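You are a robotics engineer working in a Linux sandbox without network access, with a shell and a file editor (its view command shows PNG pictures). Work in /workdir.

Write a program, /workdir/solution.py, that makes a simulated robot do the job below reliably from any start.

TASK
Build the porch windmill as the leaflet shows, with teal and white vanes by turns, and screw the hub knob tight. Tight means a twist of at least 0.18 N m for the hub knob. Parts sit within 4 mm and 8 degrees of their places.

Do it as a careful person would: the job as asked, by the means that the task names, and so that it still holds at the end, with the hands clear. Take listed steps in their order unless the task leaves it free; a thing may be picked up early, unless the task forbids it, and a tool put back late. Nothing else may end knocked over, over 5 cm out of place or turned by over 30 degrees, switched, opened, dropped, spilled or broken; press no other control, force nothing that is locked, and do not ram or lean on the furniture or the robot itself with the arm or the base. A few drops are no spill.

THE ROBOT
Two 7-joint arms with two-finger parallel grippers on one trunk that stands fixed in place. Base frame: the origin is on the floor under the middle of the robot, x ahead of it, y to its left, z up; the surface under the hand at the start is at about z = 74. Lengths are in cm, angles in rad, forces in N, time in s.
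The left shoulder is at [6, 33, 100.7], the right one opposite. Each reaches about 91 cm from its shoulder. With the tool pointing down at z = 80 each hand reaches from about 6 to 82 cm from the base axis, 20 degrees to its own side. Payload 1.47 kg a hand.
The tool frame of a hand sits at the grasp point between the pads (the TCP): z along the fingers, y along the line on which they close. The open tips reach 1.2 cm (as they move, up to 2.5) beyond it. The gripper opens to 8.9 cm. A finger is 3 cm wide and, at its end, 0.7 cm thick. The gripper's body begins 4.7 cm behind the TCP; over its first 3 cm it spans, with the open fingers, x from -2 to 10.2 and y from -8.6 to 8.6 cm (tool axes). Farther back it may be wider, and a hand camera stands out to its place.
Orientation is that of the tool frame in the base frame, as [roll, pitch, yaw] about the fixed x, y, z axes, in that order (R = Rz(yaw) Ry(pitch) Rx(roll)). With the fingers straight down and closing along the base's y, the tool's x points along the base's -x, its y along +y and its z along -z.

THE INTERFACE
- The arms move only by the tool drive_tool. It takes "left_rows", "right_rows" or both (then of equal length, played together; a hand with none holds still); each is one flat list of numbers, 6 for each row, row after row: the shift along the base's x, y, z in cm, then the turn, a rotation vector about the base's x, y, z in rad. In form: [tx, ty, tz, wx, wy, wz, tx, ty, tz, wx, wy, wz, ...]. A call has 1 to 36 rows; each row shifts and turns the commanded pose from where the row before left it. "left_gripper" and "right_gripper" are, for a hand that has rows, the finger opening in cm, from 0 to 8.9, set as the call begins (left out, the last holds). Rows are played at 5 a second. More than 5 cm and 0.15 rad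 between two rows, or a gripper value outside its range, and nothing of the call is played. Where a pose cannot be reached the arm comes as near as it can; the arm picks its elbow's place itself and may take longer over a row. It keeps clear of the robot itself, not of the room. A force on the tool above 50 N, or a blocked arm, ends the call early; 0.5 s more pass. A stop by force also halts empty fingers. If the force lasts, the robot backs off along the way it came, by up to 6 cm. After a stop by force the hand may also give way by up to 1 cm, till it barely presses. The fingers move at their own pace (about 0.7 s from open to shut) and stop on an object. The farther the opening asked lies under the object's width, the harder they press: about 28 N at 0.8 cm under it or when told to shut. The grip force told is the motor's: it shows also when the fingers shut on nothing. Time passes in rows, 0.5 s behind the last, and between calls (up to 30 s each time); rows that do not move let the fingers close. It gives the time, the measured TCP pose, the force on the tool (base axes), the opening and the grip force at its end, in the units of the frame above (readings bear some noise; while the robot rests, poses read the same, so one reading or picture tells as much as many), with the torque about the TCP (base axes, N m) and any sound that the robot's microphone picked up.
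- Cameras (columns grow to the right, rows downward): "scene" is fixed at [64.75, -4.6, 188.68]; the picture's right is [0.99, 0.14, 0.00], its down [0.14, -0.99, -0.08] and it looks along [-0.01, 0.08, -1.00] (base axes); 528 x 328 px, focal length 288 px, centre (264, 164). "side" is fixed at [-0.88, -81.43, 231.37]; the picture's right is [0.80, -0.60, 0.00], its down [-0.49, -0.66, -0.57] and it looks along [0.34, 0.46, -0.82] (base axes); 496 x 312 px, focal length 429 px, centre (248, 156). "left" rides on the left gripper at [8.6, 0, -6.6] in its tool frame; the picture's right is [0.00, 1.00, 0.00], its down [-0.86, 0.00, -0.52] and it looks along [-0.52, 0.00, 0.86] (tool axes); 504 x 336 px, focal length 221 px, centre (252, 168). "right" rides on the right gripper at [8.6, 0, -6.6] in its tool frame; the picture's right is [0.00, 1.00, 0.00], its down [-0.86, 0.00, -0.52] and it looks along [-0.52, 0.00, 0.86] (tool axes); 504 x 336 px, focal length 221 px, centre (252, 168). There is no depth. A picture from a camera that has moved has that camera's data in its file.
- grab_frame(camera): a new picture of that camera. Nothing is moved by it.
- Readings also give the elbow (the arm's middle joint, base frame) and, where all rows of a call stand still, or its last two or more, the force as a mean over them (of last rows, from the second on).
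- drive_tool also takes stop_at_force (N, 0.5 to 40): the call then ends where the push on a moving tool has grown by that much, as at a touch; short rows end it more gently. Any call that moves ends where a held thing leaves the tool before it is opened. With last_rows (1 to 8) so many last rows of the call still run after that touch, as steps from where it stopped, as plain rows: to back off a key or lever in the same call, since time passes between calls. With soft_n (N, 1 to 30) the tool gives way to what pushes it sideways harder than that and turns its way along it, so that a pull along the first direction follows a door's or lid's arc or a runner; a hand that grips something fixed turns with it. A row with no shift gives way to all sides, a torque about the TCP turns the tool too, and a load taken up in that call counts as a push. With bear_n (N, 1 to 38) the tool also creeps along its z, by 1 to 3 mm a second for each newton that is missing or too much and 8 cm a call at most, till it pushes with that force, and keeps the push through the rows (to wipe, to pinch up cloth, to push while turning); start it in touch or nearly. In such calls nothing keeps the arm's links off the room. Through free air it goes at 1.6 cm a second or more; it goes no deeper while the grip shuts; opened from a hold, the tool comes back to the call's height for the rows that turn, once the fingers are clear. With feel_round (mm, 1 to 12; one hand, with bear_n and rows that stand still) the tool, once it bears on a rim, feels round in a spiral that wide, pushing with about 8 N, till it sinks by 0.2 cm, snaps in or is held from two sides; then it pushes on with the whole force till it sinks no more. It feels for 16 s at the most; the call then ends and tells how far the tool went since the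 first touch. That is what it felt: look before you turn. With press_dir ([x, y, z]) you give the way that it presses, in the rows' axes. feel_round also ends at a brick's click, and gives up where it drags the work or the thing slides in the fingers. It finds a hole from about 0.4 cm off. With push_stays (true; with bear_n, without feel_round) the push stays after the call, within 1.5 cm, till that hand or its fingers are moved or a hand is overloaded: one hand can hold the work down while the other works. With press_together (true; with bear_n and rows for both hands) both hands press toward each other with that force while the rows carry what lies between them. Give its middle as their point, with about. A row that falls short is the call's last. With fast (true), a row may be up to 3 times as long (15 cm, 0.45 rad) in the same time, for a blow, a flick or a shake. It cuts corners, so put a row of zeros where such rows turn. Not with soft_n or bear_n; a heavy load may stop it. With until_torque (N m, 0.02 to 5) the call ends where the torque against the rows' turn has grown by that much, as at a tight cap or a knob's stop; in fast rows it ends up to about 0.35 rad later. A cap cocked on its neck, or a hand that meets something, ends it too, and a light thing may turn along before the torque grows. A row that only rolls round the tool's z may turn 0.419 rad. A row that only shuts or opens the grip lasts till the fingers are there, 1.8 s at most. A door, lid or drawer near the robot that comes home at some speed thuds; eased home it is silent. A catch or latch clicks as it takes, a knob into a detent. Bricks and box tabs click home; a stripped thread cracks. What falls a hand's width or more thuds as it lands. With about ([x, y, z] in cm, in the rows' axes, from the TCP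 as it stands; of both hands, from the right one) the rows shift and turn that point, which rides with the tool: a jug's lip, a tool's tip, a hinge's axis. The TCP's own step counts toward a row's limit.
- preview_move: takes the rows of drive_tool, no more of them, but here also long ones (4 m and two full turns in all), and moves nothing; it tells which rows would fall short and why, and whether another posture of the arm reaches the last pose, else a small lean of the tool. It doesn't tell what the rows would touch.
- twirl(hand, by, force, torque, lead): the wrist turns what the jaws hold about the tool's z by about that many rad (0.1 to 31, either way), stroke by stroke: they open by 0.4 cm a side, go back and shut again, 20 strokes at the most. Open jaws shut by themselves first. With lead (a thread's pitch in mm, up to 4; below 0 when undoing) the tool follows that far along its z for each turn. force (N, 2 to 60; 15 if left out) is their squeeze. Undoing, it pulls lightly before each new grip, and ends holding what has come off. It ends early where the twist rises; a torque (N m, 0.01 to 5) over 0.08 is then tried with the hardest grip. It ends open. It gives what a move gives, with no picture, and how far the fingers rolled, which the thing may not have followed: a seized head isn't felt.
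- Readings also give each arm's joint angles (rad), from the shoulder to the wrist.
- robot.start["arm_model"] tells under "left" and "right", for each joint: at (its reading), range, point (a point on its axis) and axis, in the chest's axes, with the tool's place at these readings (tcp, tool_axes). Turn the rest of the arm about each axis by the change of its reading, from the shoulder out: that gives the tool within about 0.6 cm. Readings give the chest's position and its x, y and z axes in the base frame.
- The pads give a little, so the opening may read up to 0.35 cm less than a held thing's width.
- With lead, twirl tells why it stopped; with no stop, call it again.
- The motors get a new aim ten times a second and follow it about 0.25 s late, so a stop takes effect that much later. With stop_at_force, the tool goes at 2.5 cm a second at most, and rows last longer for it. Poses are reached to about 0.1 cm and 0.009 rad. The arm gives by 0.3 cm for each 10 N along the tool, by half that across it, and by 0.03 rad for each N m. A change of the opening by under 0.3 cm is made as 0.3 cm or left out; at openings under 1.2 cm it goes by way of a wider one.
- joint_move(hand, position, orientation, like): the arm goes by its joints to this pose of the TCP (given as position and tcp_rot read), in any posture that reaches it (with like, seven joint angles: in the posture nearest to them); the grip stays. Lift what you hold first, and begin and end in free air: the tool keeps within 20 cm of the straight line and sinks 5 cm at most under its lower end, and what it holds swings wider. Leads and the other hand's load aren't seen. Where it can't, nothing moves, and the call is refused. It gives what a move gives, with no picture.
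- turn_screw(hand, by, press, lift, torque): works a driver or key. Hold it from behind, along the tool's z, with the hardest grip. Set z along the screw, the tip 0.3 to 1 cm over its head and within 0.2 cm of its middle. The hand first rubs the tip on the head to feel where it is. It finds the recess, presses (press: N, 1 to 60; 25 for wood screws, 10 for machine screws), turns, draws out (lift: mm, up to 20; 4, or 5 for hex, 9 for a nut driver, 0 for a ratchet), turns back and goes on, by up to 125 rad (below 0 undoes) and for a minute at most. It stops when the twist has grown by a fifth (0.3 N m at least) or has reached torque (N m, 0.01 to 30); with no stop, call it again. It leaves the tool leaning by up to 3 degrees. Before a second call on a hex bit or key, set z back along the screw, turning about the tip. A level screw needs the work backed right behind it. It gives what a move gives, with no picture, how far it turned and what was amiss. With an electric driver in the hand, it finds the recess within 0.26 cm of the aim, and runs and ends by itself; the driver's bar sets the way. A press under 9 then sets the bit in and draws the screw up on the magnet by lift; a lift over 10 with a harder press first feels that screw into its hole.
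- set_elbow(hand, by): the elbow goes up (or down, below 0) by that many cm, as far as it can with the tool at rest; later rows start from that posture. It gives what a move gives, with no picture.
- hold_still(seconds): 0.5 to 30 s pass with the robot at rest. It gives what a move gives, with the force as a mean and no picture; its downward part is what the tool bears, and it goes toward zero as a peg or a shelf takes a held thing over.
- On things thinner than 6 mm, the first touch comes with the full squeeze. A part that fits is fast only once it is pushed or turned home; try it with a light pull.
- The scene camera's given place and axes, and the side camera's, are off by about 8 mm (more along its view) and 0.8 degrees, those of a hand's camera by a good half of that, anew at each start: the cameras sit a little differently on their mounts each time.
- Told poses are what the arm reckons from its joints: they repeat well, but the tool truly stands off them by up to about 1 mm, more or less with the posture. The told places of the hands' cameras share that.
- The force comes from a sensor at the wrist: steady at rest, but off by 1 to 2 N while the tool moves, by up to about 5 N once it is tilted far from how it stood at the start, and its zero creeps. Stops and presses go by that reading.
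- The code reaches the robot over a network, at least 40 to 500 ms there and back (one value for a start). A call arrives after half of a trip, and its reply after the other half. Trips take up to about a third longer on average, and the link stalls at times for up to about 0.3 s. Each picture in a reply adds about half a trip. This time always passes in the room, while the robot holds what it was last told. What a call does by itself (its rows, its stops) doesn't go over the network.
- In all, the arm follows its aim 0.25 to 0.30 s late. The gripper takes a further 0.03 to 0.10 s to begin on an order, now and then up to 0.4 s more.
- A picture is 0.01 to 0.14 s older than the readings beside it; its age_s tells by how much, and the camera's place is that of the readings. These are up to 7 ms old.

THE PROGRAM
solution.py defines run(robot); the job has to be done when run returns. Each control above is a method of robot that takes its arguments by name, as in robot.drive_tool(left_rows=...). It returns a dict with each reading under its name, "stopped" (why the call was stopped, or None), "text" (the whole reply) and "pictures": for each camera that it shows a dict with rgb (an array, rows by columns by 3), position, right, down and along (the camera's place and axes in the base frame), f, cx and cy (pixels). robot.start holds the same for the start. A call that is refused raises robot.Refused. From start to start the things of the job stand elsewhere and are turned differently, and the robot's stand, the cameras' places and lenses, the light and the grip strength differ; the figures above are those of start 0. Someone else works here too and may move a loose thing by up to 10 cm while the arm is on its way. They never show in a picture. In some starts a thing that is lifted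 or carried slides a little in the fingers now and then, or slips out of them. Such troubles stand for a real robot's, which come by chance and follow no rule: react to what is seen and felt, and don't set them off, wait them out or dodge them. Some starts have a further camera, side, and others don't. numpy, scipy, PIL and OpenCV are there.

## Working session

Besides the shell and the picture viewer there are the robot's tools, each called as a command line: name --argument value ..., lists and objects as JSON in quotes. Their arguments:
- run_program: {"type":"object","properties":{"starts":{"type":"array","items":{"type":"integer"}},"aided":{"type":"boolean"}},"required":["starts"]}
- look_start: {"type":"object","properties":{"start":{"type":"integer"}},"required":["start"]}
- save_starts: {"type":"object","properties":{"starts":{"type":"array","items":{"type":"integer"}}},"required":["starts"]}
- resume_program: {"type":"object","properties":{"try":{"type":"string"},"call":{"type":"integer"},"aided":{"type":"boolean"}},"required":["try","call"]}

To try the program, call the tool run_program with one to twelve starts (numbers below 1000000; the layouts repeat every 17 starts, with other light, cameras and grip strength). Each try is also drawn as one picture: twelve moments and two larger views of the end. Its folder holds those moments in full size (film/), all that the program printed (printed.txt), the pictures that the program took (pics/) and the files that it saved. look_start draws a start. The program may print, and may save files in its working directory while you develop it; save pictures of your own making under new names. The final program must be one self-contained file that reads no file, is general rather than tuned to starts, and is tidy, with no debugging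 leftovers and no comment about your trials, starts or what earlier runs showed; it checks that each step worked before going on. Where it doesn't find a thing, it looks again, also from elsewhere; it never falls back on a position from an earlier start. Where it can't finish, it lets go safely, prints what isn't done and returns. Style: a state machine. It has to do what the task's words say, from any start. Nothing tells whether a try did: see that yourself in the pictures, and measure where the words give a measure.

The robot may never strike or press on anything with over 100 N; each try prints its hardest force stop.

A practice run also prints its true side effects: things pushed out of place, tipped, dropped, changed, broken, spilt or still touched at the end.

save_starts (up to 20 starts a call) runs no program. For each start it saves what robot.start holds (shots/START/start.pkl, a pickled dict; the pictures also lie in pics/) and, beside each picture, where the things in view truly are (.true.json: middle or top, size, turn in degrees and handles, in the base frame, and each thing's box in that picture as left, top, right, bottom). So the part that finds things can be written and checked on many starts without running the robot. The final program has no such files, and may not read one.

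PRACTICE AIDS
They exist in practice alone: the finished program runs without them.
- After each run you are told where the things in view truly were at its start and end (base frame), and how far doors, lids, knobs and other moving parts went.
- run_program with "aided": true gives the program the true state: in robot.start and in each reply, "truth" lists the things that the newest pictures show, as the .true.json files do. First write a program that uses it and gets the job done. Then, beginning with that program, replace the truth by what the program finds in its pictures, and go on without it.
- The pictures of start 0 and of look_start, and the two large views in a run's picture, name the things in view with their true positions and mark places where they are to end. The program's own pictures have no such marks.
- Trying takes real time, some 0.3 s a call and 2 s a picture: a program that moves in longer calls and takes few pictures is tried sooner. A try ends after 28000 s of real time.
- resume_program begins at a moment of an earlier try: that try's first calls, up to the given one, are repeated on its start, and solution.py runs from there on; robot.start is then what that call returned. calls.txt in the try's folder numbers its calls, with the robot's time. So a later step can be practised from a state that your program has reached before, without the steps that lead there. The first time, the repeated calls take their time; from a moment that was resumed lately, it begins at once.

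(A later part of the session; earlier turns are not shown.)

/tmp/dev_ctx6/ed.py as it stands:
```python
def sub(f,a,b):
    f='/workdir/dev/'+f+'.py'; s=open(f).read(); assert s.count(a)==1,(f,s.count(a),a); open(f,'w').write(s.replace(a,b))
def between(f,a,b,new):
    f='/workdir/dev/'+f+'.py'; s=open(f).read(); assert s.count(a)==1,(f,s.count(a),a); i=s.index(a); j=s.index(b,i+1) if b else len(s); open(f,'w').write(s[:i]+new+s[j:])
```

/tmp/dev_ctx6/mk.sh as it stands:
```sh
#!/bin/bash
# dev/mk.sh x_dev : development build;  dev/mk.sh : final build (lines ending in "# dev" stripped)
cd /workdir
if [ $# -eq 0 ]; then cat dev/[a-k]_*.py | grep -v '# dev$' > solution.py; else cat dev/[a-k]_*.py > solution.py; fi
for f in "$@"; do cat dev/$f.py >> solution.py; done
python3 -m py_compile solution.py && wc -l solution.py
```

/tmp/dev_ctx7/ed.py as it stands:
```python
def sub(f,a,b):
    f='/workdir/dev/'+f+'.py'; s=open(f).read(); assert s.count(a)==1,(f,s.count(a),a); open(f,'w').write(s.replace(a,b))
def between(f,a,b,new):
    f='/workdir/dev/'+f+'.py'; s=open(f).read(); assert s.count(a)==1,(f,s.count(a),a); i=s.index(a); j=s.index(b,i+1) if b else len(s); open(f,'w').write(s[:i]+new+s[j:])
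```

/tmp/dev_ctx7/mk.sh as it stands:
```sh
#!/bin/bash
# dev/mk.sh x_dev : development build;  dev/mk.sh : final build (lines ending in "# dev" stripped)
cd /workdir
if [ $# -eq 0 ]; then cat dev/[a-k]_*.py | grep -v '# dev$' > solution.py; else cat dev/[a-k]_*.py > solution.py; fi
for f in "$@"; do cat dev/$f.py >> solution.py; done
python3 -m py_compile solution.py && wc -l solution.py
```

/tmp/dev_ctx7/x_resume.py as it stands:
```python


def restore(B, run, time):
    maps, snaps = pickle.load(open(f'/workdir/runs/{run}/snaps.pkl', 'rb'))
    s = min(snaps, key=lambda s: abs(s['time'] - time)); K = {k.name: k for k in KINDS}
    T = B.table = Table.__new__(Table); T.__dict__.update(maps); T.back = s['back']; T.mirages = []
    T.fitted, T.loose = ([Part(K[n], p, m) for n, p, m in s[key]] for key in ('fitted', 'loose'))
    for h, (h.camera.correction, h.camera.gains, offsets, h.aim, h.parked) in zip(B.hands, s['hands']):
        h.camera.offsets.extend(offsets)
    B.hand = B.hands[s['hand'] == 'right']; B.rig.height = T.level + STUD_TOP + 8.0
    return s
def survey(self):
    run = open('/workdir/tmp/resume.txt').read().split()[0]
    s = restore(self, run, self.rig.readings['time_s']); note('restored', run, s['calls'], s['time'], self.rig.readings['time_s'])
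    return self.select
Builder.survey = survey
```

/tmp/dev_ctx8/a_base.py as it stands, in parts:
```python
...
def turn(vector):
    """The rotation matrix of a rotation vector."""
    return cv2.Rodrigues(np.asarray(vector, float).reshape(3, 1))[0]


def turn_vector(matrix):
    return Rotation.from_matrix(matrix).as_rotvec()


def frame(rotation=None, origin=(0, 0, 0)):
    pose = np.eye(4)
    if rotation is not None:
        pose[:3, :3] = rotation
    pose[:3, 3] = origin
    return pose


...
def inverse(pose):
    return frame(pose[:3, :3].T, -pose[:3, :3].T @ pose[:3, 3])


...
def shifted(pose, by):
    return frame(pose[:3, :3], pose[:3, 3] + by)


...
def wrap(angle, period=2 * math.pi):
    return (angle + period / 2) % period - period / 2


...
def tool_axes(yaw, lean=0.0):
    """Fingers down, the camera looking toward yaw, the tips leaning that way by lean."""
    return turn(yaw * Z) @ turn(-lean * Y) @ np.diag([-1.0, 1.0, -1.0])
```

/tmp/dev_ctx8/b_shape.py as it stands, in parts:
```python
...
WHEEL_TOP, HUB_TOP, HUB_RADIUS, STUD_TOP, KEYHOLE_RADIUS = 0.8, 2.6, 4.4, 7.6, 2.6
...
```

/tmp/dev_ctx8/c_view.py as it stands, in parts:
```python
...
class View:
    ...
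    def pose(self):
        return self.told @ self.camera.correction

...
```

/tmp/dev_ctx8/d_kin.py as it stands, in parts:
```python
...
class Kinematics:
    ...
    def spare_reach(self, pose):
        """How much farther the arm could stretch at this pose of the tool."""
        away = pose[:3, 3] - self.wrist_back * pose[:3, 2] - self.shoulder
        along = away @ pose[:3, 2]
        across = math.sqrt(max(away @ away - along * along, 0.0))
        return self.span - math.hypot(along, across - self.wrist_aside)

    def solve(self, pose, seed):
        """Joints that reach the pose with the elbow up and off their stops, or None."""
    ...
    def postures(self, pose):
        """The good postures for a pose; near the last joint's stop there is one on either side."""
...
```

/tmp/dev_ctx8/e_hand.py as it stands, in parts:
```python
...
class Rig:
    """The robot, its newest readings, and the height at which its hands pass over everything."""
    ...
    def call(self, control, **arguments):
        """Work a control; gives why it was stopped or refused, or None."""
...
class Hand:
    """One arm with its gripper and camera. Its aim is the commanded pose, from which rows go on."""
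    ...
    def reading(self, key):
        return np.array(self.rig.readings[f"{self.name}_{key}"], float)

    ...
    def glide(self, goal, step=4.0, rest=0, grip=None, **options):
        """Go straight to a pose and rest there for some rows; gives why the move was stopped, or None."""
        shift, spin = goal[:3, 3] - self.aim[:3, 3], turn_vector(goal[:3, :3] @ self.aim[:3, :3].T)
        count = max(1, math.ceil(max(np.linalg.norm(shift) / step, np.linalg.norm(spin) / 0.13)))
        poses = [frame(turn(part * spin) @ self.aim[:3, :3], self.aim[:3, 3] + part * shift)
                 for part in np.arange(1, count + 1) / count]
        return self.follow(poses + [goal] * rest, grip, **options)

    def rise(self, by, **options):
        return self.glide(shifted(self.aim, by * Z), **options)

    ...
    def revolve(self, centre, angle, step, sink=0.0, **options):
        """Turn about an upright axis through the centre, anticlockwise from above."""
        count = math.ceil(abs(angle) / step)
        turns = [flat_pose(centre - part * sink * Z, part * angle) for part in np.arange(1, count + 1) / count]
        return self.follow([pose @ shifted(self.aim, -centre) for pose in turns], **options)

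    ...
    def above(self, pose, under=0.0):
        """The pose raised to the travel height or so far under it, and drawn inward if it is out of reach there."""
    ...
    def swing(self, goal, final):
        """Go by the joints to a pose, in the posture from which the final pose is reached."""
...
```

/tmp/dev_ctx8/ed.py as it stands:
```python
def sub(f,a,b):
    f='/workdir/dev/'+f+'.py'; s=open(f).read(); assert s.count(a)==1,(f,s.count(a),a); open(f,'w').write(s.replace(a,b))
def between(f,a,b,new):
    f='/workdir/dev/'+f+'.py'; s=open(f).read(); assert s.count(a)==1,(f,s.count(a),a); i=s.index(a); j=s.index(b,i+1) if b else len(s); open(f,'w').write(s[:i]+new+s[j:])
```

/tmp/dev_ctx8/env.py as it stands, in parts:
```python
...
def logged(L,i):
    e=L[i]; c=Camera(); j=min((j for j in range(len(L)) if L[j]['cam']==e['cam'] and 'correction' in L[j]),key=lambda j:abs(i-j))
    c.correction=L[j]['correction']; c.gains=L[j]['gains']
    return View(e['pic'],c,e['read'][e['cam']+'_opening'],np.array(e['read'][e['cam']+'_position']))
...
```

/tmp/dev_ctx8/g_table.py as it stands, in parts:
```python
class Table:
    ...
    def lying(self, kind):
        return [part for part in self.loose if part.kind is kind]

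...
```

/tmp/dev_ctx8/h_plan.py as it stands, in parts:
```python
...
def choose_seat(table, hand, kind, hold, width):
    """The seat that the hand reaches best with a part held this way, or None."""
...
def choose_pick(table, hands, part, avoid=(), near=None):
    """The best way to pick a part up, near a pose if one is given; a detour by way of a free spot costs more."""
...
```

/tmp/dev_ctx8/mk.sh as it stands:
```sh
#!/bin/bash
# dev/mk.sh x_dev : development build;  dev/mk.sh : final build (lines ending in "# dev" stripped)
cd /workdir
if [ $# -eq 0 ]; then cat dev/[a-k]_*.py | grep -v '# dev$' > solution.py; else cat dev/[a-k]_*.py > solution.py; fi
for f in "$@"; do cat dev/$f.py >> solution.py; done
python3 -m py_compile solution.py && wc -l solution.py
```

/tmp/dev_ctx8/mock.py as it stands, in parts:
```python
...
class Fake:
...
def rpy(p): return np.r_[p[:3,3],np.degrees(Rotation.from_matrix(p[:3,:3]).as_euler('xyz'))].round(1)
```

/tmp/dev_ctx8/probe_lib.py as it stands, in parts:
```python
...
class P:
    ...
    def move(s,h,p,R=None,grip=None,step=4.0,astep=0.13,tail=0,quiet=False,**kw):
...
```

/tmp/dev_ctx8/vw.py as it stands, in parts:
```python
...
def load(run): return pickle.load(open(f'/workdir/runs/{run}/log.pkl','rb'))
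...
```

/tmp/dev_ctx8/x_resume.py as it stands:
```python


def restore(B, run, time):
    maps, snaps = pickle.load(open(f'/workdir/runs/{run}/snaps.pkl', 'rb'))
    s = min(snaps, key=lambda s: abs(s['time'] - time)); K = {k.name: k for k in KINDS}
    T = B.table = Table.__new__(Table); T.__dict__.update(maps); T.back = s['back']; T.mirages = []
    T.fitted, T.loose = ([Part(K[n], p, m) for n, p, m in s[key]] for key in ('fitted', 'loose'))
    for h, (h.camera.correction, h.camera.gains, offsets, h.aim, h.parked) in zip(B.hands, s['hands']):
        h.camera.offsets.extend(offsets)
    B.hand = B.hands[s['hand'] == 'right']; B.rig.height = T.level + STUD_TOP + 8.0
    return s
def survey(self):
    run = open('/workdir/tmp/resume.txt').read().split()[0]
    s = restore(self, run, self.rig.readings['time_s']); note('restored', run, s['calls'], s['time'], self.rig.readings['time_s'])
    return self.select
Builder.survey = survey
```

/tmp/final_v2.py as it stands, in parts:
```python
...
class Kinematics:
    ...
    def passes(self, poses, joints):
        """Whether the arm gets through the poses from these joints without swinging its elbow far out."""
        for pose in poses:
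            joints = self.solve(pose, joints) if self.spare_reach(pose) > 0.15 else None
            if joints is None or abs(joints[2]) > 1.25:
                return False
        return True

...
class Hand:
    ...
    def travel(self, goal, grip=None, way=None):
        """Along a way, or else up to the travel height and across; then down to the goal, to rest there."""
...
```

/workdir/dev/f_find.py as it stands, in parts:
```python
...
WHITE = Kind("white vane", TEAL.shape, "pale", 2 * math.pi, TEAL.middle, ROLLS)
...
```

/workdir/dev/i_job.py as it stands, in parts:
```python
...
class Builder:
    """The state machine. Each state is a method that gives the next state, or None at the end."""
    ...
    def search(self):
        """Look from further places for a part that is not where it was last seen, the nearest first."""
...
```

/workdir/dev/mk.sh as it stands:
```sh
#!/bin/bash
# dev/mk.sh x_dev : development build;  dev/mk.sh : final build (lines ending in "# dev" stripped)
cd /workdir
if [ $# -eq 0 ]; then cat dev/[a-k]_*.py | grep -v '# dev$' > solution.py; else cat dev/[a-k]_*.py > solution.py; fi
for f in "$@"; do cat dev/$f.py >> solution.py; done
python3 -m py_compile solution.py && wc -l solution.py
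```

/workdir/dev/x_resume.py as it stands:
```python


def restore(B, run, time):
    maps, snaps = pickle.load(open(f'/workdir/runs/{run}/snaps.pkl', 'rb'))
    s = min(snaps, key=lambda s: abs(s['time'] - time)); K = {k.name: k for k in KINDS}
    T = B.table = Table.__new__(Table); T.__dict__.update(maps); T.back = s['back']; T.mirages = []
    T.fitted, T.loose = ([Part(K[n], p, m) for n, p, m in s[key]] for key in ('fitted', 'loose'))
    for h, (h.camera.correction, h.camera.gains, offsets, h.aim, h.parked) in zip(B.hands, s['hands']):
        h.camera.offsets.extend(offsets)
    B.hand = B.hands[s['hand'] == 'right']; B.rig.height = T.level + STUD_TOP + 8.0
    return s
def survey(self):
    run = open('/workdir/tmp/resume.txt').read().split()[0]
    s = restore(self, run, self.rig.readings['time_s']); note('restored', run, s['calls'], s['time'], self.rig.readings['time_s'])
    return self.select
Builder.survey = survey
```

```bash
cd /workdir && grep -B8 "^no way 87.38 2.69" runs/030_start124/out.txt | cut -c1-150; cat > /tmp/r124.py <<'EOF'
exec(open('/workdir/dev/mock.py').read())
B=Builder(Fake(pickle.load(open('/workdir/shots/5/start.pkl','rb'))))
K=B.hands[1].kinematics
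L=load('030_start124'); v=logged(L,64); j0=L[64]['read']['right_joint angles']; start=v.tool; print(rpy(start),j0)
def trial(start,goal,j0,top):
    shift=(goal-start)[:3,3]
    short = wrap(math.atan2(goal[1, 1], goal[0, 1]) - math.atan2(start[1, 1], start[0, 1]))
    for spin in (short, short - math.copysign(2 * math.pi, short)):
        tilt = turn_vector((turn(spin * Z) @ start[:3, :3]).T @ goal[:3, :3])
        steps = np.arange(2 + int(max(np.linalg.norm(shift) / 2.5, (abs(spin) + np.linalg.norm(tilt)) / 0.13)))
        poses = [frame(turn(part * spin * Z) @ start[:3, :3] @ turn(part * tilt),(start[:3, 3] + part * shift) * [1, 1, 0]) for part in steps / steps[-1]]
        joints=np.array(j0); print('spin',spin)
        for k,p in enumerate(poses):
            p=shifted(p,min(top,start[2,3]+1+k)*Z)
            new=K.solve(p,joints); joints=joints if new is None else new
            if k<6 or k>len(poses)-5: print("  ",k,p[:3,3],round(K.spare_reach(p),1),new)
            if new is None and k>6: break
y=math.atan2(start[1,1],start[0,1])+2.69-math.pi/2
trial(start,frame(tool_axes(y),[70.46,-1.6,86.95]),j0,87.4)
EOF
python3 /tmp/r124.py
```

```text
   #62
== grasp 393.3
down None [-0.09  0.05  0.  ] -0.4 0.78
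   #63
== weigh_up 401.2
hold [ 0.1  -0.07 -0.01  0.12  0.02  0.58] [0.43 0.81 0.77] 1.33
   #64
== hover 402.2
no way 87.38 2.69 [ 50.7  -40.03  81.52] [70.46 -1.6  86.95] -2.71
[ 50.7 -40.   81.5 175.6   5.4 161.2] [1.862, -0.309, -2.059, 2.382, -0.407, 0.543, -2.705]
spin 2.6899999999999995
   0 [ 50.7  -40.01  82.49] 29.3 [ 1.569 -1.507 -1.444  2.269 -1.481  1.513 -2.113]
   1 [ 51.598 -38.264  83.49 ] 28.3 [ 1.706 -1.827 -1.284  2.229 -1.638  1.84  -2.2  ]
   2 [ 52.496 -36.518  84.49 ] 27.1 [ 1.785 -1.827 -1.249  2.185 -1.624  1.87  -2.289]
   3 [ 53.395 -34.772  85.49 ] 25.9 [ 1.866 -1.828 -1.212  2.138 -1.615  1.903 -2.38 ]
   4 [ 54.293 -33.026  86.49 ] 24.5 [ 1.95  -1.828 -1.175  2.086 -1.611  1.938 -2.473]
   5 [ 55.191 -31.28   87.4  ] 23.1 [ 2.034 -1.828 -1.139  2.032 -1.613  1.974 -2.57 ]
spin -3.5931853071795867
   0 [ 50.7  -40.01  82.49] 29.3 [ 1.569 -1.507 -1.444  2.269 -1.481  1.513 -2.113]
   1 [ 51.381 -38.686  83.49 ] 28.8 [ 1.696 -1.827 -1.285  2.249 -1.659  1.85  -1.952]
   2 [ 52.063 -37.361  84.49 ] 28.1 [ 1.765 -1.827 -1.249  2.224 -1.663  1.891 -1.794]
   3 [ 52.744 -36.037  85.49 ] 27.3 [ 1.838 -1.827 -1.213  2.193 -1.667  1.935 -1.639]
   4 [ 53.426 -34.712  86.49 ] 26.3 [ 1.912 -1.827 -1.176  2.157 -1.672  1.98  -1.487]
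   5 [ 54.107 -33.388  87.4  ] 25.3 [ 1.988 -1.827 -1.141  2.118 -1.68   2.025 -1.339]
   26 [68.416 -5.573 87.4  ] 2.9 None
```

```bash
cd /workdir && cat > dev/x_p1.py <<'EOF'


np.set_printoptions(precision=2, suppress=True, linewidth=250)
def note(*a): pass
def run(robot):
    rig = Rig(robot); h = Hand(rig, 'right'); rig.height = 75 + STUD_TOP + 8
    out = open('out.txt', 'w')
    def show(name, s=None): print(name, 'REFUSED' if s and 'refused' in s else s, rig.readings['time_s'], h.pose[:3, 3], h.reading('joint angles'), h.reading('elbow'), h.opening, file=out, flush=True)
    show('up', h.glide(h.above(h.aim)))
    show('up', h.rise(6))
    show('unwind', h.revolve(h.aim[:3, 3], h.roll, 0.13))
    for xyz in ((50, -40, 93), (54, -35, 92), (58, -30, 91), (62, -25, 91)):
        show('glide', h.glide(frame(tool_axes(math.pi), xyz), 3.0, 2))
    goal = frame(tool_axes(-0.75), [66, -11, rig.height])
    show('swing', h.swing(goal, goal))
EOF
dev/mk.sh x_p1; python3 - <<'EOF'
import glob,re
for f in sorted(glob.glob('/workdir/runs/0[23]*/out.txt')):
    if f<'/workdir/runs/024': continue
    L=open(f).read().split('\n')
    for i,l in enumerate(L):
        if l.startswith('pick') and ('open 2.9' in l or 'open 2.0' in l):
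            v=[float(x) for x in re.search(r'\[(.*?)\]',l).group(1).split()]
            if abs(v[5])<90:
                print(f[14:-8],l[:90]); print('    ',[x[:60] for x in L[i+1:i+26] if x.startswith(('lowered','seated','== stage','SETB','== press'))])
EOF
```

```text
2053 solution.py
026_start60 pick left cost 9.3 open 2.0 [  -2.55   -0.      1.66   -0.   -180.     -0.  ] change [ 0.0
     ['== stage 815.0']
026_start60 pick left cost 8.2 open 2.9 [ -2.55  -0.     1.66   0.   180.     0.  ] change [ 0.01  0.0
     ['== stage 862.0']
026_start60 pick left cost 9.2 open 2.0 [ -2.55  -0.     1.66   0.   180.     0.  ] change [ 0.03  0.1
     ['== stage 907.7']
026_start60 pick left cost 9.2 open 2.0 [ -2.55   0.     1.66   0.   180.     0.  ] change [ 0.02  0.1
     ['== stage 953.6']
026_start60 pick left cost 9.2 open 2.0 [ -2.55   0.     1.66   0.   180.     0.  ] change [ 0.02  0.1
     ['== stage 998.8']
026_start60 pick left cost 9.2 open 2.9 [  -2.55   -0.      1.66   -0.   -180.     -0.  ] change [ 0.0
     ['== stage 1042.3']
026_start60 pick left cost 8.8 open 2.9 [  -2.33    0.      1.74   -0.   -175.     -0.  ] change [ 0.0
     ['== stage 1086.8']
026_start60 pick left cost 8.2 open 2.9 [  -2.55    0.      1.66   -0.   -180.     -0.  ] change [ 0.0
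     ['== stage 1131.3']
026_start60 pick left cost 9.2 open 2.0 [ -2.55   0.     1.66   0.   180.     0.  ] change [ 0.05  0.1
     ['== stage 1175.2']
026_start60 pick left cost 8.7 open 2.9 [ -2.55  -0.     1.66   0.   180.     0.  ] change [ 0.02  0.0
     ['== stage 1219.1']
026_start63 pick left cost 8.3 open 2.9 [  -2.55    0.      1.66   -0.   -180.     -0.  ] change [ 0.0
     ['== stage 309.2', 'SETBACK forced']
026_start63 pick right cost 8.4 open 2.9 [ -2.55  -0.     1.66   0.   180.     0.  ] change [ 0.01  0.
     ['== stage 352.8']
026_start63 pick left cost 8.2 open 2.9 [  -2.55   -0.      1.66   -0.   -180.     -0.  ] change [ 0.0
     ['== stage 395.2']
026_start63 pick left cost 8.3 open 2.9 [  -2.55    0.      1.66   -0.   -180.     -0.  ] change [ 0.0
     ['== stage 439.5']
026_start63 pick left cost 8.3 open 2.9 [  -2.55    0.      1.66   -0.   -180.     -0.  ] change [ 0.0
     ['== stage 479.7']
026_start63 pick left cost 8.3 open 2.9 [  -2.55   -0.      1.66   -0.   -180.     -0.  ] change [ 0.0
     ['== stage 519.7']
026_start63 pick left cost 8.3 open 2.9 [ -2.55   0.     1.66   0.   180.     0.  ] change [ 0.04  0.1
     ['== stage 559.2']
026_start63 pick left cost 8.3 open 2.9 [  -2.55    0.      1.66   -0.   -180.     -0.  ] change [ 0.0
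     ['== stage 598.7']
027_start67 pick right cost 1.7 open 2.9 [-2.55  0.   -3.32  0.    0.    0.  ] change [-0.01 -0.   -0.
     ['lowered above 1.80 end 1.11 [-0.4 -0.1  0.2] stopped in row ']
028_start103 pick right cost 17.4 open 2.0 [ -2.55   0.     1.66   0.   180.     0.  ] change [-0.05 -0
     ['== stage 540.4']
028_start111 pick left cost 12.8 open 2.9 [  -2.23    0.      1.82   -0.   -125.     -0.  ] change [ 0.
     []
028_start111 pick left cost 22.4 open 2.0 [ -3.06   0.     2.34   0.   150.     0.  ] change [ 0.05  0.
     ['== stage 617.0']
028_start111 pick right cost 8.4 open 2.9 [  -2.23   -0.      1.22    0.   -125.     -0.  ] change [ 0.
     ['== stage 1103.2']
031_start135 pick right cost 1.7 open 2.9 [-2.55 -0.   -3.32  0.    0.    0.  ] change [-0.04 -0.02 -0.
     ['lowered above 1.17 end 1.13 [-0.1 -0.2  0.4]  off [ 0.    0.', 'seated [-0.06  0.02  0.02 -0.04 -0.34 -0.24] 0.79 ']
031_start152 pick right cost 1.7 open 2.9 [-2.55  0.   -3.32  0.    0.    0.  ] change [-0.02  0.04 -0.
     ['lowered above 1.66 end 1.13 [-0.2 -0.2  0. ] stopped in row ', 'lowered above 1.14 end 1.13 [-0.1  0.   0.2]  off [-0.03  0.']
034_start203 pick right cost 1.7 open 2.9 [-2.55  0.   -3.32  0.    0.    0.  ] change [ 0.05  0.2  -0.
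     ['== stage 446.8']
```

resume_program --try "035_start211" --call 297 --aided false

```text
start 211: the program ran to its end; ended at 495 s after 8 calls; force stops 0; side effects: windmill vane is still touched; picture: runs/039_start211/film.png
truly, at the start (base frame, cm): windmill back middle [62.7, -7.0, 78.7], turned -89.0 degrees; windmill vane middle [54.3, 12.8, 76.3], turned 1.0 degrees; windmill vane middle [70.3, 13.2, 76.3], turned 1.0 degrees; windmill vane middle [54.0, 22.5, 76.3], turned 1.0 degrees; windmill vane middle [70.0, 22.9, 76.3], turned 1.0 degrees; windmill vane middle [53.8, 32.2, 76.3], turned 1.0 degrees; windmill vane middle [72.3, 36.0, 76.3], turned 133.0 degrees; windmill vane middle [51.0, -32.1, 76.3], turned -16.0 degrees; windmill vane middle [45.4, -46.4, 76.1], turned 140.0 degrees; spoked hoop middle [69.5, -31.9, 76.1], turned -89.0 degrees; hub disc middle [78.3, -47.7, 75.4], turned -138.0 degrees; barn star middle [66.8, -51.0, 75.4], turned -56.0 degrees; hub knob middle [60.2, -58.2, 75.3], turned -90.0 degrees; project board middle [62.7, -7.0, 74.4], turned -89.0 degrees
truly, at the end (base frame, cm): windmill back middle [62.7, -7.0, 78.7], turned -89.0 degrees; windmill vane middle [54.7, -7.2, 77.1], turned -178.0 degrees; windmill vane middle [56.8, -1.4, 77.1], turned 137.0 degrees; windmill vane middle [57.1, -12.8, 77.1], turned -133.0 degrees; windmill vane middle [62.9, -15.0, 77.1], turned -89.0 degrees; windmill vane middle [62.5, 1.1, 77.1], turned 91.0 degrees; windmill vane middle [70.8, -6.8, 77.1], turned 2.0 degrees; windmill vane middle [68.2, -1.2, 77.1], turned 47.0 degrees; windmill vane middle [65.0, -25.0, 89.1], turned 0.0 degrees; spoked hoop middle [69.5, -31.9, 76.1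], turned -89.0 degrees; hub disc middle [78.3, -47.7, 75.4], turned -138.0 degrees; barn star middle [66.8, -51.0, 75.4], turned -56.0 degrees; hub knob middle [60.2, -58.2, 75.3], turned -90.0 degrees; project board middle [62.7, -7.0, 74.4], turned -89.0 degrees; porch windmill leaflet middle [93.0, -7.0, 87.3], turned -88.0 degrees
```

```bash
cd /workdir && cat runs/039_start211/out.txt
```

```text
up None 480.7 [ 46.96 -48.28  90.7 ] [ 1.38  0.72 -1.88  2.44  1.11  0.96  2.64] [ 14.39 -16.09 123.7 ] 1.28
up None 481.8 [ 47.   -48.28  96.7 ] [ 1.42  0.77 -2.04  2.36  1.    1.13  2.71] [ 13.41 -15.11 123.3 ] 1.28
unwind None 486.7 [ 47.06 -48.17  96.7 ] [ 1.64 -0.46 -1.8   1.81 -0.35  1.55  1.06] [ 12.11 -46.71 126.4 ] 1.28
glide None 489.6 [ 50.04 -39.95  93.13] [ 1.45 -0.61 -1.43  2.15 -0.65  1.18  0.35] [  9.2 -49.6 125.2] 1.28
glide None 491.3 [ 54.03 -34.98  92.09] [ 1.77 -0.58 -1.63  2.04 -0.64  1.15  0.43] [ 14.4  -48.01 124.99] 1.28
glide None 493.0 [ 57.99 -29.93  91.08] [ 2.09 -0.63 -1.81  1.89 -0.68  1.17  0.53] [ 19.5  -46.4  123.61] 1.28
glide None 494.7 [ 61.99 -24.93  91.09] [ 2.37 -0.73 -1.94  1.69 -0.72  1.24  0.6 ] [ 24.4  -44.09 121.29] 1.28
swing REFUSED 494.7 [ 61.99 -24.93  91.09] [ 2.37 -0.73 -1.94  1.69 -0.72  1.24  0.6 ] [ 24.4  -44.09 121.29] 1.28
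```

```bash
cd /workdir && cat > dev/x_p1.py <<'EOF'


np.set_printoptions(precision=2, suppress=True, linewidth=250)
def note(*a): pass
def run(robot):
    rig = Rig(robot); h = Hand(rig, 'right'); rig.height = 75 + STUD_TOP + 8
    out = open('out.txt', 'w')
    def show(name, s=None): print(name, 'REFUSED' if s and 'refused' in s else s, rig.readings['time_s'], h.pose[:3, 3], h.reading('joint angles'), h.reading('elbow'), h.opening, file=out, flush=True)
    def jm(goal, like=None):
        s = rig.call('joint_move', hand='right', position=goal[:3, 3].tolist(), orientation=Rotation.from_matrix(goal[:3, :3]).as_euler('xyz').tolist(), **({} if like is None else {'like': list(map(float, like))}))
        h.aim = h.pose if s else goal
        return s
    show('up', h.glide(h.above(h.aim)))
    show('up', h.rise(6))
    show('unwind', h.revolve(h.aim[:3, 3], math.copysign(1.8, h.roll), 0.13))
    here = h.aim
    show('same pose, natural', jm(here, h.kinematics.postures(here)[0]))
    goal = frame(tool_axes(-2.0), [50, -42, 93])
    show('base, like natural', jm(goal, h.kinematics.postures(goal)[0]))
    show('base, no like', jm(goal))
    show('same pose, natural', jm(goal, h.kinematics.postures(goal)[0]))
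    goal = frame(tool_axes(-0.75), [66, -11, rig.height])
    show('goal, like natural', jm(goal, h.kinematics.postures(goal)[0]))
    show('goal, no like', jm(goal))
    show('same pose, natural', jm(goal, h.kinematics.postures(goal)[0]))
EOF
dev/mk.sh x_p1
```

```text
2063 solution.py
```

resume_program --try "035_start211" --call 297 --aided false

```text
start 211: the program ran to its end; ended at 498 s after 10 calls; force stops 0; side effects: none; picture: runs/040_start211/film.png
truly, at the start (base frame, cm): windmill back middle [62.7, -7.0, 78.7], turned -89.0 degrees; windmill vane middle [54.3, 12.8, 76.3], turned 1.0 degrees; windmill vane middle [70.3, 13.2, 76.3], turned 1.0 degrees; windmill vane middle [54.0, 22.5, 76.3], turned 1.0 degrees; windmill vane middle [70.0, 22.9, 76.3], turned 1.0 degrees; windmill vane middle [53.8, 32.2, 76.3], turned 1.0 degrees; windmill vane middle [72.3, 36.0, 76.3], turned 133.0 degrees; windmill vane middle [51.0, -32.1, 76.3], turned -16.0 degrees; windmill vane middle [45.4, -46.4, 76.1], turned 140.0 degrees; spoked hoop middle [69.5, -31.9, 76.1], turned -89.0 degrees; hub disc middle [78.3, -47.7, 75.4], turned -138.0 degrees; barn star middle [66.8, -51.0, 75.4], turned -56.0 degrees; hub knob middle [60.2, -58.2, 75.3], turned -90.0 degrees; project board middle [62.7, -7.0, 74.4], turned -89.0 degrees
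truly, at the end (base frame, cm): windmill back middle [62.7, -7.0, 78.7], turned -89.0 degrees; windmill vane middle [54.7, -7.2, 77.1], turned -178.0 degrees; windmill vane middle [56.8, -1.4, 77.1], turned 137.0 degrees; windmill vane middle [57.1, -12.8, 77.1], turned -133.0 degrees; windmill vane middle [62.9, -15.0, 77.1], turned -89.0 degrees; windmill vane middle [62.5, 1.1, 77.1], turned 91.0 degrees; windmill vane middle [70.8, -6.8, 77.1], turned 2.0 degrees; windmill vane middle [68.2, -1.2, 77.1], turned 47.0 degrees; windmill vane middle [42.9, -44.7, 74.9], turned 160.0 degrees; spoked hoop middle [69.5, -31.9, 76.1], turned -89.0 degrees; hub disc middle [78.3, -47.7, 75.4], turned -138.0 degrees; barn star middle [66.8, -51.0, 75.4], turned -56.0 degrees; hub knob middle [60.2, -58.2, 75.3], turned -90.0 degrees; project board middle [62.7, -7.0, 74.4], turned -89.0 degrees; porch windmill leaflet middle [93.0, -7.0, 87.3], turned -88.0 degrees
```

```bash
cd /workdir && cat runs/040_start211/out.txt
```

```text
up None 480.9 [ 47.01 -48.23  90.76] [ 1.38  0.72 -1.88  2.44  1.1   0.96  2.64] [ 14.39 -16.1  123.69] 1.28
up None 482.0 [ 47.03 -48.24  96.71] [ 1.42  0.77 -2.04  2.36  1.    1.13  2.71] [ 13.4 -15.1 123.3] 1.28
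unwind stopped in row 7 (right hand): the held thing left the tool; the commanded pose is now the measured one 484.0 [ 46.97 -48.3   96.74] [ 1.38  0.45 -2.01  2.23  0.78  1.2   2.04] [ 12.81 -23.32 128.  ] 0.0
same pose, natural None 487.1 [ 46.99 -48.3   96.74] [-0.45 -0.18 -0.04  2.27  0.35  0.97  2.37] [  6.   -33.21 130.48] 0.0
base, like natural None 492.1 [ 50.01 -41.99  92.99] [-0.14 -0.03 -0.06  2.18  0.    0.98 -1.34] [ 10.4  -33.89 130.1 ] 0.0
base, no like None 493.0 [ 50.01 -41.99  93.  ] [-0.14 -0.03 -0.06  2.18  0.    0.98 -1.34] [ 10.28 -33.9  130.09] 0.0
same pose, natural None 493.9 [ 50.01 -41.99  93.  ] [-0.14 -0.03 -0.06  2.18  0.    0.98 -1.34] [ 10.4 -33.9 130.1] 0.0
goal, like natural None 495.9 [ 65.98 -10.9   90.64] [ 0.33  0.64  0.03  1.32 -0.02  1.18 -2.03] [ 26.39 -25.81 121.2 ] 0.0
goal, no like None 496.9 [ 65.95 -11.03  90.54] [ 0.33  0.63  0.03  1.33 -0.02  1.18 -2.03] [ 26.39 -25.81 121.2 ] 0.0
same pose, natural None 497.8 [ 65.95 -11.03  90.54] [ 0.33  0.64  0.03  1.33 -0.02  1.18 -2.03] [ 26.39 -25.81 121.2 ] 0.0
```

resume_program --try "035_start211" --call 297 --aided false

```text
start 211: the program ran to its end; ended at 497 s after 10 calls; force stops 0; side effects: windmill vane is still touched; picture: runs/041_start211/film.png
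truly, at the start (base frame, cm): windmill back middle [62.7, -7.0, 78.7], turned -89.0 degrees; windmill vane middle [54.3, 12.8, 76.3], turned 1.0 degrees; windmill vane middle [70.3, 13.2, 76.3], turned 1.0 degrees; windmill vane middle [54.0, 22.5, 76.3], turned 1.0 degrees; windmill vane middle [70.0, 22.9, 76.3], turned 1.0 degrees; windmill vane middle [53.8, 32.2, 76.3], turned 1.0 degrees; windmill vane middle [72.3, 36.0, 76.3], turned 133.0 degrees; windmill vane middle [51.0, -32.1, 76.3], turned -16.0 degrees; windmill vane middle [45.4, -46.4, 76.1], turned 140.0 degrees; spoked hoop middle [69.5, -31.9, 76.1], turned -89.0 degrees; hub disc middle [78.3, -47.7, 75.4], turned -138.0 degrees; barn star middle [66.8, -51.0, 75.4], turned -56.0 degrees; hub knob middle [60.2, -58.2, 75.3], turned -90.0 degrees; project board middle [62.7, -7.0, 74.4], turned -89.0 degrees
truly, at the end (base frame, cm): windmill back middle [62.7, -7.0, 78.7], turned -89.0 degrees; windmill vane middle [54.7, -7.2, 77.1], turned -178.0 degrees; windmill vane middle [56.8, -1.4, 77.1], turned 137.0 degrees; windmill vane middle [57.1, -12.8, 77.1], turned -133.0 degrees; windmill vane middle [62.9, -15.0, 77.1], turned -89.0 degrees; windmill vane middle [62.5, 1.1, 77.1], turned 91.0 degrees; windmill vane middle [70.8, -6.8, 77.1], turned 2.0 degrees; windmill vane middle [68.2, -1.2, 77.1], turned 47.0 degrees; windmill vane middle [63.9, -8.9, 88.1], turned 137.0 degrees; spoked hoop middle [69.5, -31.9, 76.1], turned -89.0 degrees; hub disc middle [78.3, -47.7, 75.4], turned -138.0 degrees; barn star middle [66.8, -51.0, 75.4], turned -56.0 degrees; hub knob middle [60.2, -58.2, 75.3], turned -90.0 degrees; project board middle [62.7, -7.0, 74.4], turned -89.0 degrees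; porch windmill leaflet middle [93.0, -7.0, 87.3], turned -88.0 degrees
```

```bash
cd /workdir && cat runs/041_start211/out.txt
```

```text
up None 480.7 [ 46.96 -48.28  90.7 ] [ 1.38  0.72 -1.88  2.44  1.11  0.96  2.64] [ 14.39 -16.09 123.7 ] 1.28
up None 481.8 [ 47.   -48.28  96.7 ] [ 1.42  0.77 -2.04  2.36  1.    1.13  2.71] [ 13.41 -15.11 123.3 ] 1.28
unwind None 485.3 [ 47.04 -48.3   96.63] [ 1.37 -0.2  -1.77  1.98  0.06  1.3   1.61] [  9.71 -40.81 129.2 ] 1.28
same pose, natural REFUSED 485.3 [ 47.04 -48.3   96.63] [ 1.37 -0.2  -1.77  1.98  0.06  1.3   1.61] [  9.71 -40.81 129.2 ] 1.28
base, like natural REFUSED 485.3 [ 47.04 -48.3   96.63] [ 1.37 -0.2  -1.77  1.98  0.06  1.3   1.61] [  9.71 -40.81 129.2 ] 1.28
base, no like None 489.0 [ 50.   -42.07  93.03] [ 1.51 -0.94 -1.37  2.11 -0.93  1.4  -0.65] [  9.78 -56.39 118.81] 1.28
same pose, natural None 492.0 [ 49.95 -42.01  92.95] [-0.07 -0.02 -0.13  2.18  0.    0.99 -1.34] [ 10.38 -34.   130.1 ] 1.28
goal, like natural None 494.6 [ 66.02 -11.11  90.68] [ 0.33  0.64  0.03  1.32 -0.02  1.18 -2.03] [ 26.41 -25.91 121.1 ] 1.28
goal, no like None 496.3 [ 65.97 -10.95  90.57] [ 0.33  0.64  0.04  1.32 -0.02  1.18 -2.03] [ 26.48 -25.9  121.11] 1.28
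same pose, natural None 497.3 [ 65.98 -10.96  90.58] [ 0.33  0.64  0.04  1.32 -0.02  1.18 -2.03] [ 26.48 -25.9  121.11] 1.28
```

```bash
cd /workdir && python3 - <<'EOF'
import sys
sys.path.insert(0,'dev')
from ed import sub
sub('d_kin','''        """Whether the arm gets through the poses from these joints without swinging its elbow far out."""
        for pose in poses:''','''        """Whether the arm gets on through the poses from these joints without swinging its elbow far out."""
        for pose in poses[2:] or poses[-1:]:''')
sub('e_hand','''        self.barred = []
''','''        self.barred, self.refusals = [], 0
''')
sub('e_hand','''        stopped = self.rig.call("joint_move", hand=self.name, position=goal[:3, 3].tolist(), **like,
                                orientation=Rotation.from_matrix(goal[:3, :3]).as_euler("xyz").tolist())
''','''        move = functools.partial(self.rig.call, "joint_move", hand=self.name, position=goal[:3, 3].tolist(),
                                 orientation=Rotation.from_matrix(goal[:3, :3]).as_euler("xyz").tolist())
        stopped = move(**like)
        self.refusals = self.refusals + 1 if stopped and "refused" in stopped else 0
        if self.refusals > 1:  # The present posture may be what bars the way: go by way of any other.
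            note("any posture", self.reading("joint angles"))  # dev
            stopped = move() or move(**like)
''')
EOF
cat > dev/x_p1.py <<'EOF'


np.set_printoptions(precision=2, suppress=True, linewidth=250)
def note(*a): print(*a)
def run(robot):
    rig = Rig(robot); h = Hand(rig, 'right'); rig.height = 75 + STUD_TOP + 8
    def show(name, s=None): print(name, s, rig.readings['time_s'], h.pose[:3, 3], h.reading('joint angles'), h.reading('elbow'), h.opening)
    for yaw, xyz in [(-0.75, (66, -11, 87)), (0.5, (44, 12, 83)), (2.0, (42, -18, 83)), (3.0, (42, -18, 83)), (-2.0, (44, 10, 83))]:
        try:
            h.travel(frame(tool_axes(yaw), xyz)); show('there'); break
        except Setback as e:
            show('setback', e); h.aim = h.pose; h.rise(3.0, step=1.0)
EOF
dev/mk.sh x_p1
```

```text
2055 solution.py
```

resume_program --try "035_start211" --call 300 --aided false

```text
start 211: the program ran to its end; ended at 491 s after 2 calls; force stops 0; side effects: windmill vane is still touched; picture: runs/042_start211/film.png
truly, at the start (base frame, cm): windmill back middle [62.7, -7.0, 78.7], turned -89.0 degrees; windmill vane middle [54.3, 12.8, 76.3], turned 1.0 degrees; windmill vane middle [70.3, 13.2, 76.3], turned 1.0 degrees; windmill vane middle [54.0, 22.5, 76.3], turned 1.0 degrees; windmill vane middle [70.0, 22.9, 76.3], turned 1.0 degrees; windmill vane middle [53.8, 32.2, 76.3], turned 1.0 degrees; windmill vane middle [72.3, 36.0, 76.3], turned 133.0 degrees; windmill vane middle [51.0, -32.1, 76.3], turned -16.0 degrees; windmill vane middle [45.4, -46.4, 76.1], turned 140.0 degrees; spoked hoop middle [69.5, -31.9, 76.1], turned -89.0 degrees; hub disc middle [78.3, -47.7, 75.4], turned -138.0 degrees; barn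 star middle [66.8, -51.0, 75.4], turned -56.0 degrees; hub knob middle [60.2, -58.2, 75.3], turned -90.0 degrees; project board middle [62.7, -7.0, 74.4], turned -89.0 degrees
truly, at the end (base frame, cm): windmill back middle [62.7, -7.0, 78.7], turned -89.0 degrees; windmill vane middle [54.7, -7.2, 77.1], turned -178.0 degrees; windmill vane middle [56.8, -1.4, 77.1], turned 137.0 degrees; windmill vane middle [57.1, -12.8, 77.1], turned -133.0 degrees; windmill vane middle [62.9, -15.0, 77.1], turned -89.0 degrees; windmill vane middle [62.5, 1.1, 77.1], turned 91.0 degrees; windmill vane middle [70.8, -6.8, 77.1], turned 2.0 degrees; windmill vane middle [68.2, -1.2, 77.1], turned 47.0 degrees; windmill vane middle [63.9, -9.0, 85.0], turned 137.0 degrees; spoked hoop middle [69.5, -31.9, 76.1], turned -89.0 degrees; hub disc middle [78.3, -47.7, 75.4], turned -138.0 degrees; barn star middle [66.8, -51.0, 75.4], turned -56.0 degrees; hub knob middle [60.2, -58.2, 75.3], turned -90.0 degrees; project board middle [62.7, -7.0, 74.4], turned -89.0 degrees; porch windmill leaflet middle [93.0, -7.0, 87.3], turned -88.0 degrees
there None 491.3 [ 66.01 -11.01  86.98] [ 0.35  0.67  0.01  1.38 -0.01  1.1  -2.04] [ 26.99 -25.38 120.39] 1.28
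```

View /workdir/runs/035_start216/film.png

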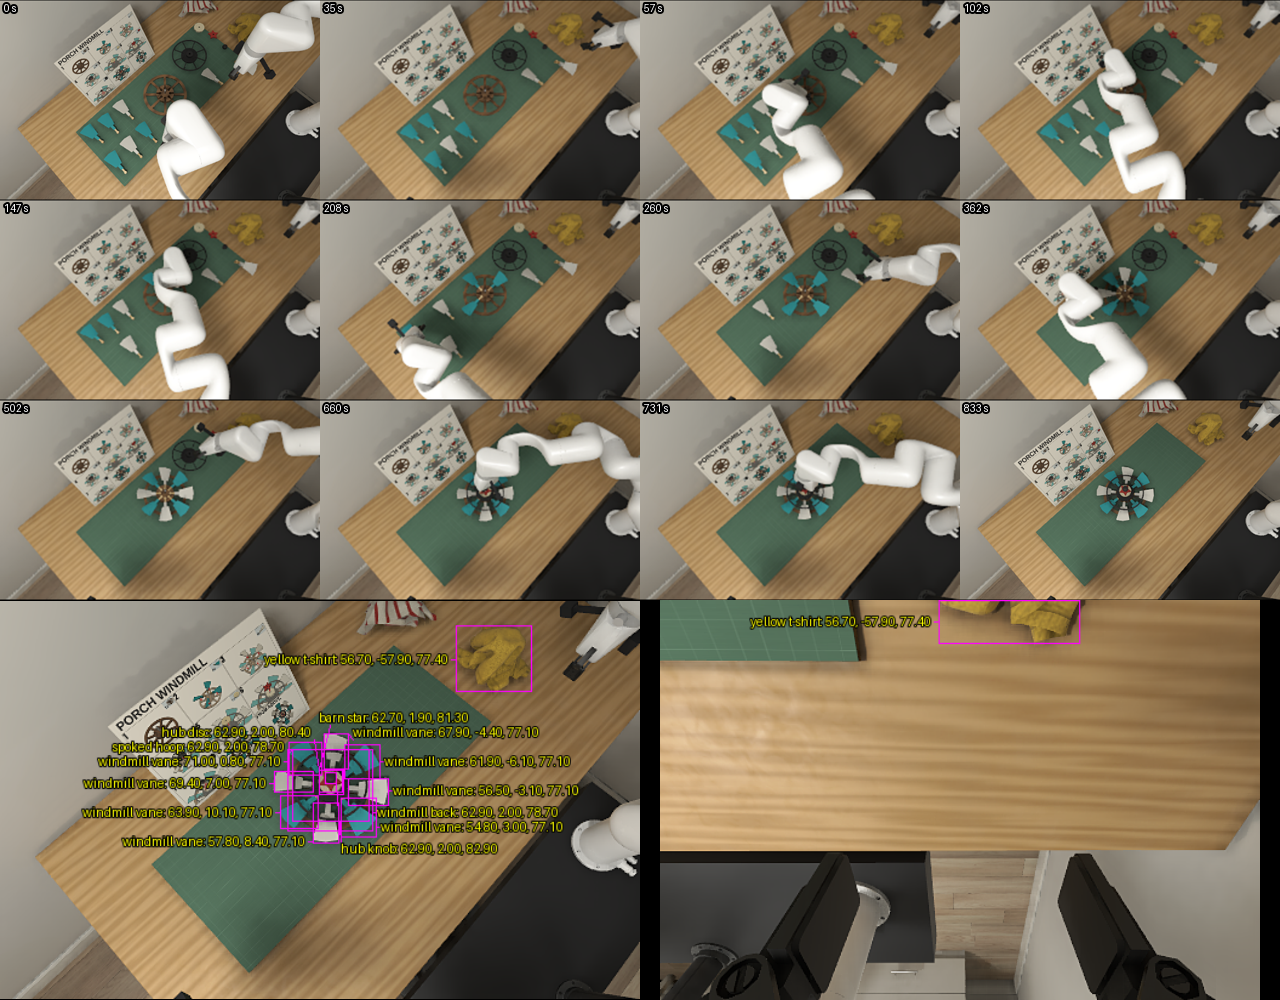

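```bash
cd /workdir && grep -n -B22 "^no way 87.2. 3.0" runs/031_start143/out.txt | grep "snap\|== select\|white vane \[" ; cat > dev/x_p2.py <<'EOF'


def survey(self):
    s = restore(self, '031_start143', SNAP_TIME)
    T = self.table; self.hand = h = self.hands[1]; h.aim = h.pose; self.hands[0].parked = True
    self.part = T.lying(WHITE)[0]; note('part', self.part.middle, len(T.fitted))
    self.pick = choose_pick(T, [h], self.part); self.hold = inverse(self.pick.tool) @ self.part.pose; T.loose.remove(self.part)
    self.seat = choose_seat(T, h, WHITE, self.hold, self.pick.width)
    return self.hover
Builder.survey = survey
low_way = lambda *a: None
_travel = Hand.travel
def travel(self, goal, grip=None, way=None):
    note('travel', self.pose[:3, 3], self.reading('joint angles'), '->', goal[:3, 3], self.kinematics.postures(self.above(goal)))
    _travel(self, goal, grip, way)
    note('arrived', self.pose[:3, 3], self.reading('joint angles'), self.opening)
    raise SystemExit
Hand.travel = travel
_run2 = run
def run(robot):
    try: _run2(robot)
    except SystemExit: pass
EOF
python3 - <<'EOF'
import pickle
m,s=pickle.load(open('/workdir/runs/031_start143/snaps.pkl','rb'))
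t=[x['time'] for x in s if len(x['fitted'])==7][0]; print(t)
open('/workdir/dev/x_p2.py','a').write(f'SNAP_TIME = {t}\n')
EOF
dev/mk.sh x_dev x_resume x_p2
```

```text
217-== select 388.5
218-   snap 278 7
220-white vane [ 43.46 -44.87  75.75] moved [-0.09 -0.03 -0.05] match 0.77 tilt 20.11
388.5
2140 solution.py
```

resume_program --try "035_start211" --call 297 --aided false

```text
start 211: the program crashed; ended at 478 s after 0 calls; force stops 0; side effects: windmill vane is still touched; picture: runs/043_start211/film.png
truly, at the start (base frame, cm): windmill back middle [62.7, -7.0, 78.7], turned -89.0 degrees; windmill vane middle [54.3, 12.8, 76.3], turned 1.0 degrees; windmill vane middle [70.3, 13.2, 76.3], turned 1.0 degrees; windmill vane middle [54.0, 22.5, 76.3], turned 1.0 degrees; windmill vane middle [70.0, 22.9, 76.3], turned 1.0 degrees; windmill vane middle [53.8, 32.2, 76.3], turned 1.0 degrees; windmill vane middle [72.3, 36.0, 76.3], turned 133.0 degrees; windmill vane middle [51.0, -32.1, 76.3], turned -16.0 degrees; windmill vane middle [45.4, -46.4, 76.1], turned 140.0 degrees; spoked hoop middle [69.5, -31.9, 76.1], turned -89.0 degrees; hub disc middle [78.3, -47.7, 75.4], turned -138.0 degrees; barn star middle [66.8, -51.0, 75.4], turned -56.0 degrees; hub knob middle [60.2, -58.2, 75.3], turned -90.0 degrees; project board middle [62.7, -7.0, 74.4], turned -89.0 degrees
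truly, at the end (base frame, cm): windmill back middle [62.7, -7.0, 78.7], turned -89.0 degrees; windmill vane middle [54.7, -7.2, 77.1], turned -178.0 degrees; windmill vane middle [56.8, -1.4, 77.1], turned 137.0 degrees; windmill vane middle [57.1, -12.8, 77.1], turned -133.0 degrees; windmill vane middle [62.9, -15.0, 77.1], turned -89.0 degrees; windmill vane middle [62.5, 1.1, 77.1], turned 91.0 degrees; windmill vane middle [70.8, -6.8, 77.1], turned 2.0 degrees; windmill vane middle [68.2, -1.2, 77.1], turned 47.0 degrees; windmill vane middle [45.4, -46.4, 79.0], turned 140.0 degrees; spoked hoop middle [69.5, -31.9, 76.1], turned -89.0 degrees; hub disc middle [78.3, -47.7, 75.4], turned -138.0 degrees; barn star middle [66.8, -51.0, 75.4], turned -56.0 degrees; hub knob middle [60.2, -58.2, 75.3], turned -90.0 degrees; yellow t-shirt middle [56.7, -67.9, 77.4], its own corners (two of the hem, then the upper outer ends) [[66.4, -64.7, 74.3], [57.2, -64.4, 74.1], [49.8, -60.7, 74.4], [60.1, -77.4, 74.1]], the middle of its top edge [47.2, -72.0, 75.1], 23% lying open; tea towel middle [88.1, -61.2, 76.2], its own corners [[76.7, -67.0, 74.7], [81.6, -61.6, 74.1], [91.1, -48.5, 74.1], [82.3, -66.8, 76.8]], 21% lying open; project board middle [62.7, -7.0, 74.4], turned -89.0 degrees
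Traceback (most recent call last):
  File "solution.py", line 2138, in run
    try: _run2(robot)
         ~~~~~^^^^^^^
  File "solution.py", line 2097, in run
    try: _run(DEV['spy'])
         ~~~~^^^^^^^^^^^^
  File "solution.py", line 2043, in run
    Builder(robot).run()
    ~~~~~~~~~~~~~~~~~~^^
  File "solution.py", line 1536, in run
    state = state()
  File "solution.py", line 2121, in survey
    s = restore(self, '031_start143', SNAP_TIME)
  File "solution.py", line 2106, in restore
    s = min(snaps, key=lambda s: abs(s['time'] - time)); K = {k.name: k for k in KINDS}
                                                                                 ^^^^^
NameError: name 'KINDS' is not defined
```

```bash
cd /workdir && cat runs/043_start211/out.txt | cut -c1-260
```

```text
== survey 477.4
Traceback (most recent call last):
  File "solution.py", line 2097, in run
    try: _run(DEV['spy'])
         ~~~~^^^^^^^^^^^^
  File "solution.py", line 2043, in run
    Builder(robot).run()
    ~~~~~~~~~~~~~~~~~~^^
  File "solution.py", line 1536, in run
    state = state()
  File "solution.py", line 2121, in survey
    s = restore(self, '031_start143', SNAP_TIME)
  File "solution.py", line 2106, in restore
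    s = min(snaps, key=lambda s: abs(s['time'] - time)); K = {k.name: k for k in KINDS}
                                                                                 ^^^^^
NameError: name 'KINDS' is not defined

cpu 0.01
```

```bash
cd /workdir && sed -i 's/for k in KINDS/for k in STEPS/' dev/x_resume.py && dev/mk.sh x_dev x_resume x_p2
```

```text
2140 solution.py
```

resume_program --try "035_start211" --call 297 --aided false

```text
start 211: the program ran to its end; ended at 486 s after 3 calls; force stops 0; side effects: windmill vane is still touched; picture: runs/044_start211/film.png
truly, at the start (base frame, cm): windmill back middle [62.7, -7.0, 78.7], turned -89.0 degrees; windmill vane middle [54.3, 12.8, 76.3], turned 1.0 degrees; windmill vane middle [70.3, 13.2, 76.3], turned 1.0 degrees; windmill vane middle [54.0, 22.5, 76.3], turned 1.0 degrees; windmill vane middle [70.0, 22.9, 76.3], turned 1.0 degrees; windmill vane middle [53.8, 32.2, 76.3], turned 1.0 degrees; windmill vane middle [72.3, 36.0, 76.3], turned 133.0 degrees; windmill vane middle [51.0, -32.1, 76.3], turned -16.0 degrees; windmill vane middle [45.4, -46.4, 76.1], turned 140.0 degrees; spoked hoop middle [69.5, -31.9, 76.1], turned -89.0 degrees; hub disc middle [78.3, -47.7, 75.4], turned -138.0 degrees; barn star middle [66.8, -51.0, 75.4], turned -56.0 degrees; hub knob middle [60.2, -58.2, 75.3], turned -90.0 degrees; project board middle [62.7, -7.0, 74.4], turned -89.0 degrees
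truly, at the end (base frame, cm): windmill back middle [62.7, -7.0, 78.7], turned -89.0 degrees; windmill vane middle [54.7, -7.2, 77.1], turned -178.0 degrees; windmill vane middle [56.8, -1.4, 77.1], turned 137.0 degrees; windmill vane middle [57.1, -12.8, 77.1], turned -133.0 degrees; windmill vane middle [62.9, -15.0, 77.1], turned -89.0 degrees; windmill vane middle [62.5, 1.1, 77.1], turned 91.0 degrees; windmill vane middle [70.8, -6.8, 77.1], turned 2.0 degrees; windmill vane middle [68.2, -1.2, 77.1], turned 47.0 degrees; windmill vane middle [68.5, -12.5, 84.7], turned -44.0 degrees; spoked hoop middle [69.5, -31.9, 76.1], turned -89.0 degrees; hub disc middle [78.3, -47.7, 75.4], turned -138.0 degrees; barn star middle [66.8, -51.0, 75.4], turned -56.0 degrees; hub knob middle [60.2, -58.2, 75.3], turned -90.0 degrees; project board middle [62.7, -7.0, 74.4], turned -89.0 degrees; porch windmill leaflet middle [93.0, -7.0, 87.3], turned -88.0 degrees
```

```bash
cd /workdir && cat runs/044_start211/out.txt | cut -c1-260
```

```text
== survey 477.4
part [ 43.55 -44.83  75.8 ] 7
== hover 477.4
way None
travel [ 46.95 -48.24  81.6 ] [-0.7   0.05  0.35  2.6   0.41  0.22  3.08] -> [ 66.37 -10.48  86.71] [array([ 0.36,  0.66,  0.  ,  1.29, -0.  ,  1.19,  1.12])]
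arrived [ 66.36 -10.49  86.69] [ 0.36  0.69 -0.    1.35  0.    1.1   1.12] 1.28
cpu 0.47
```

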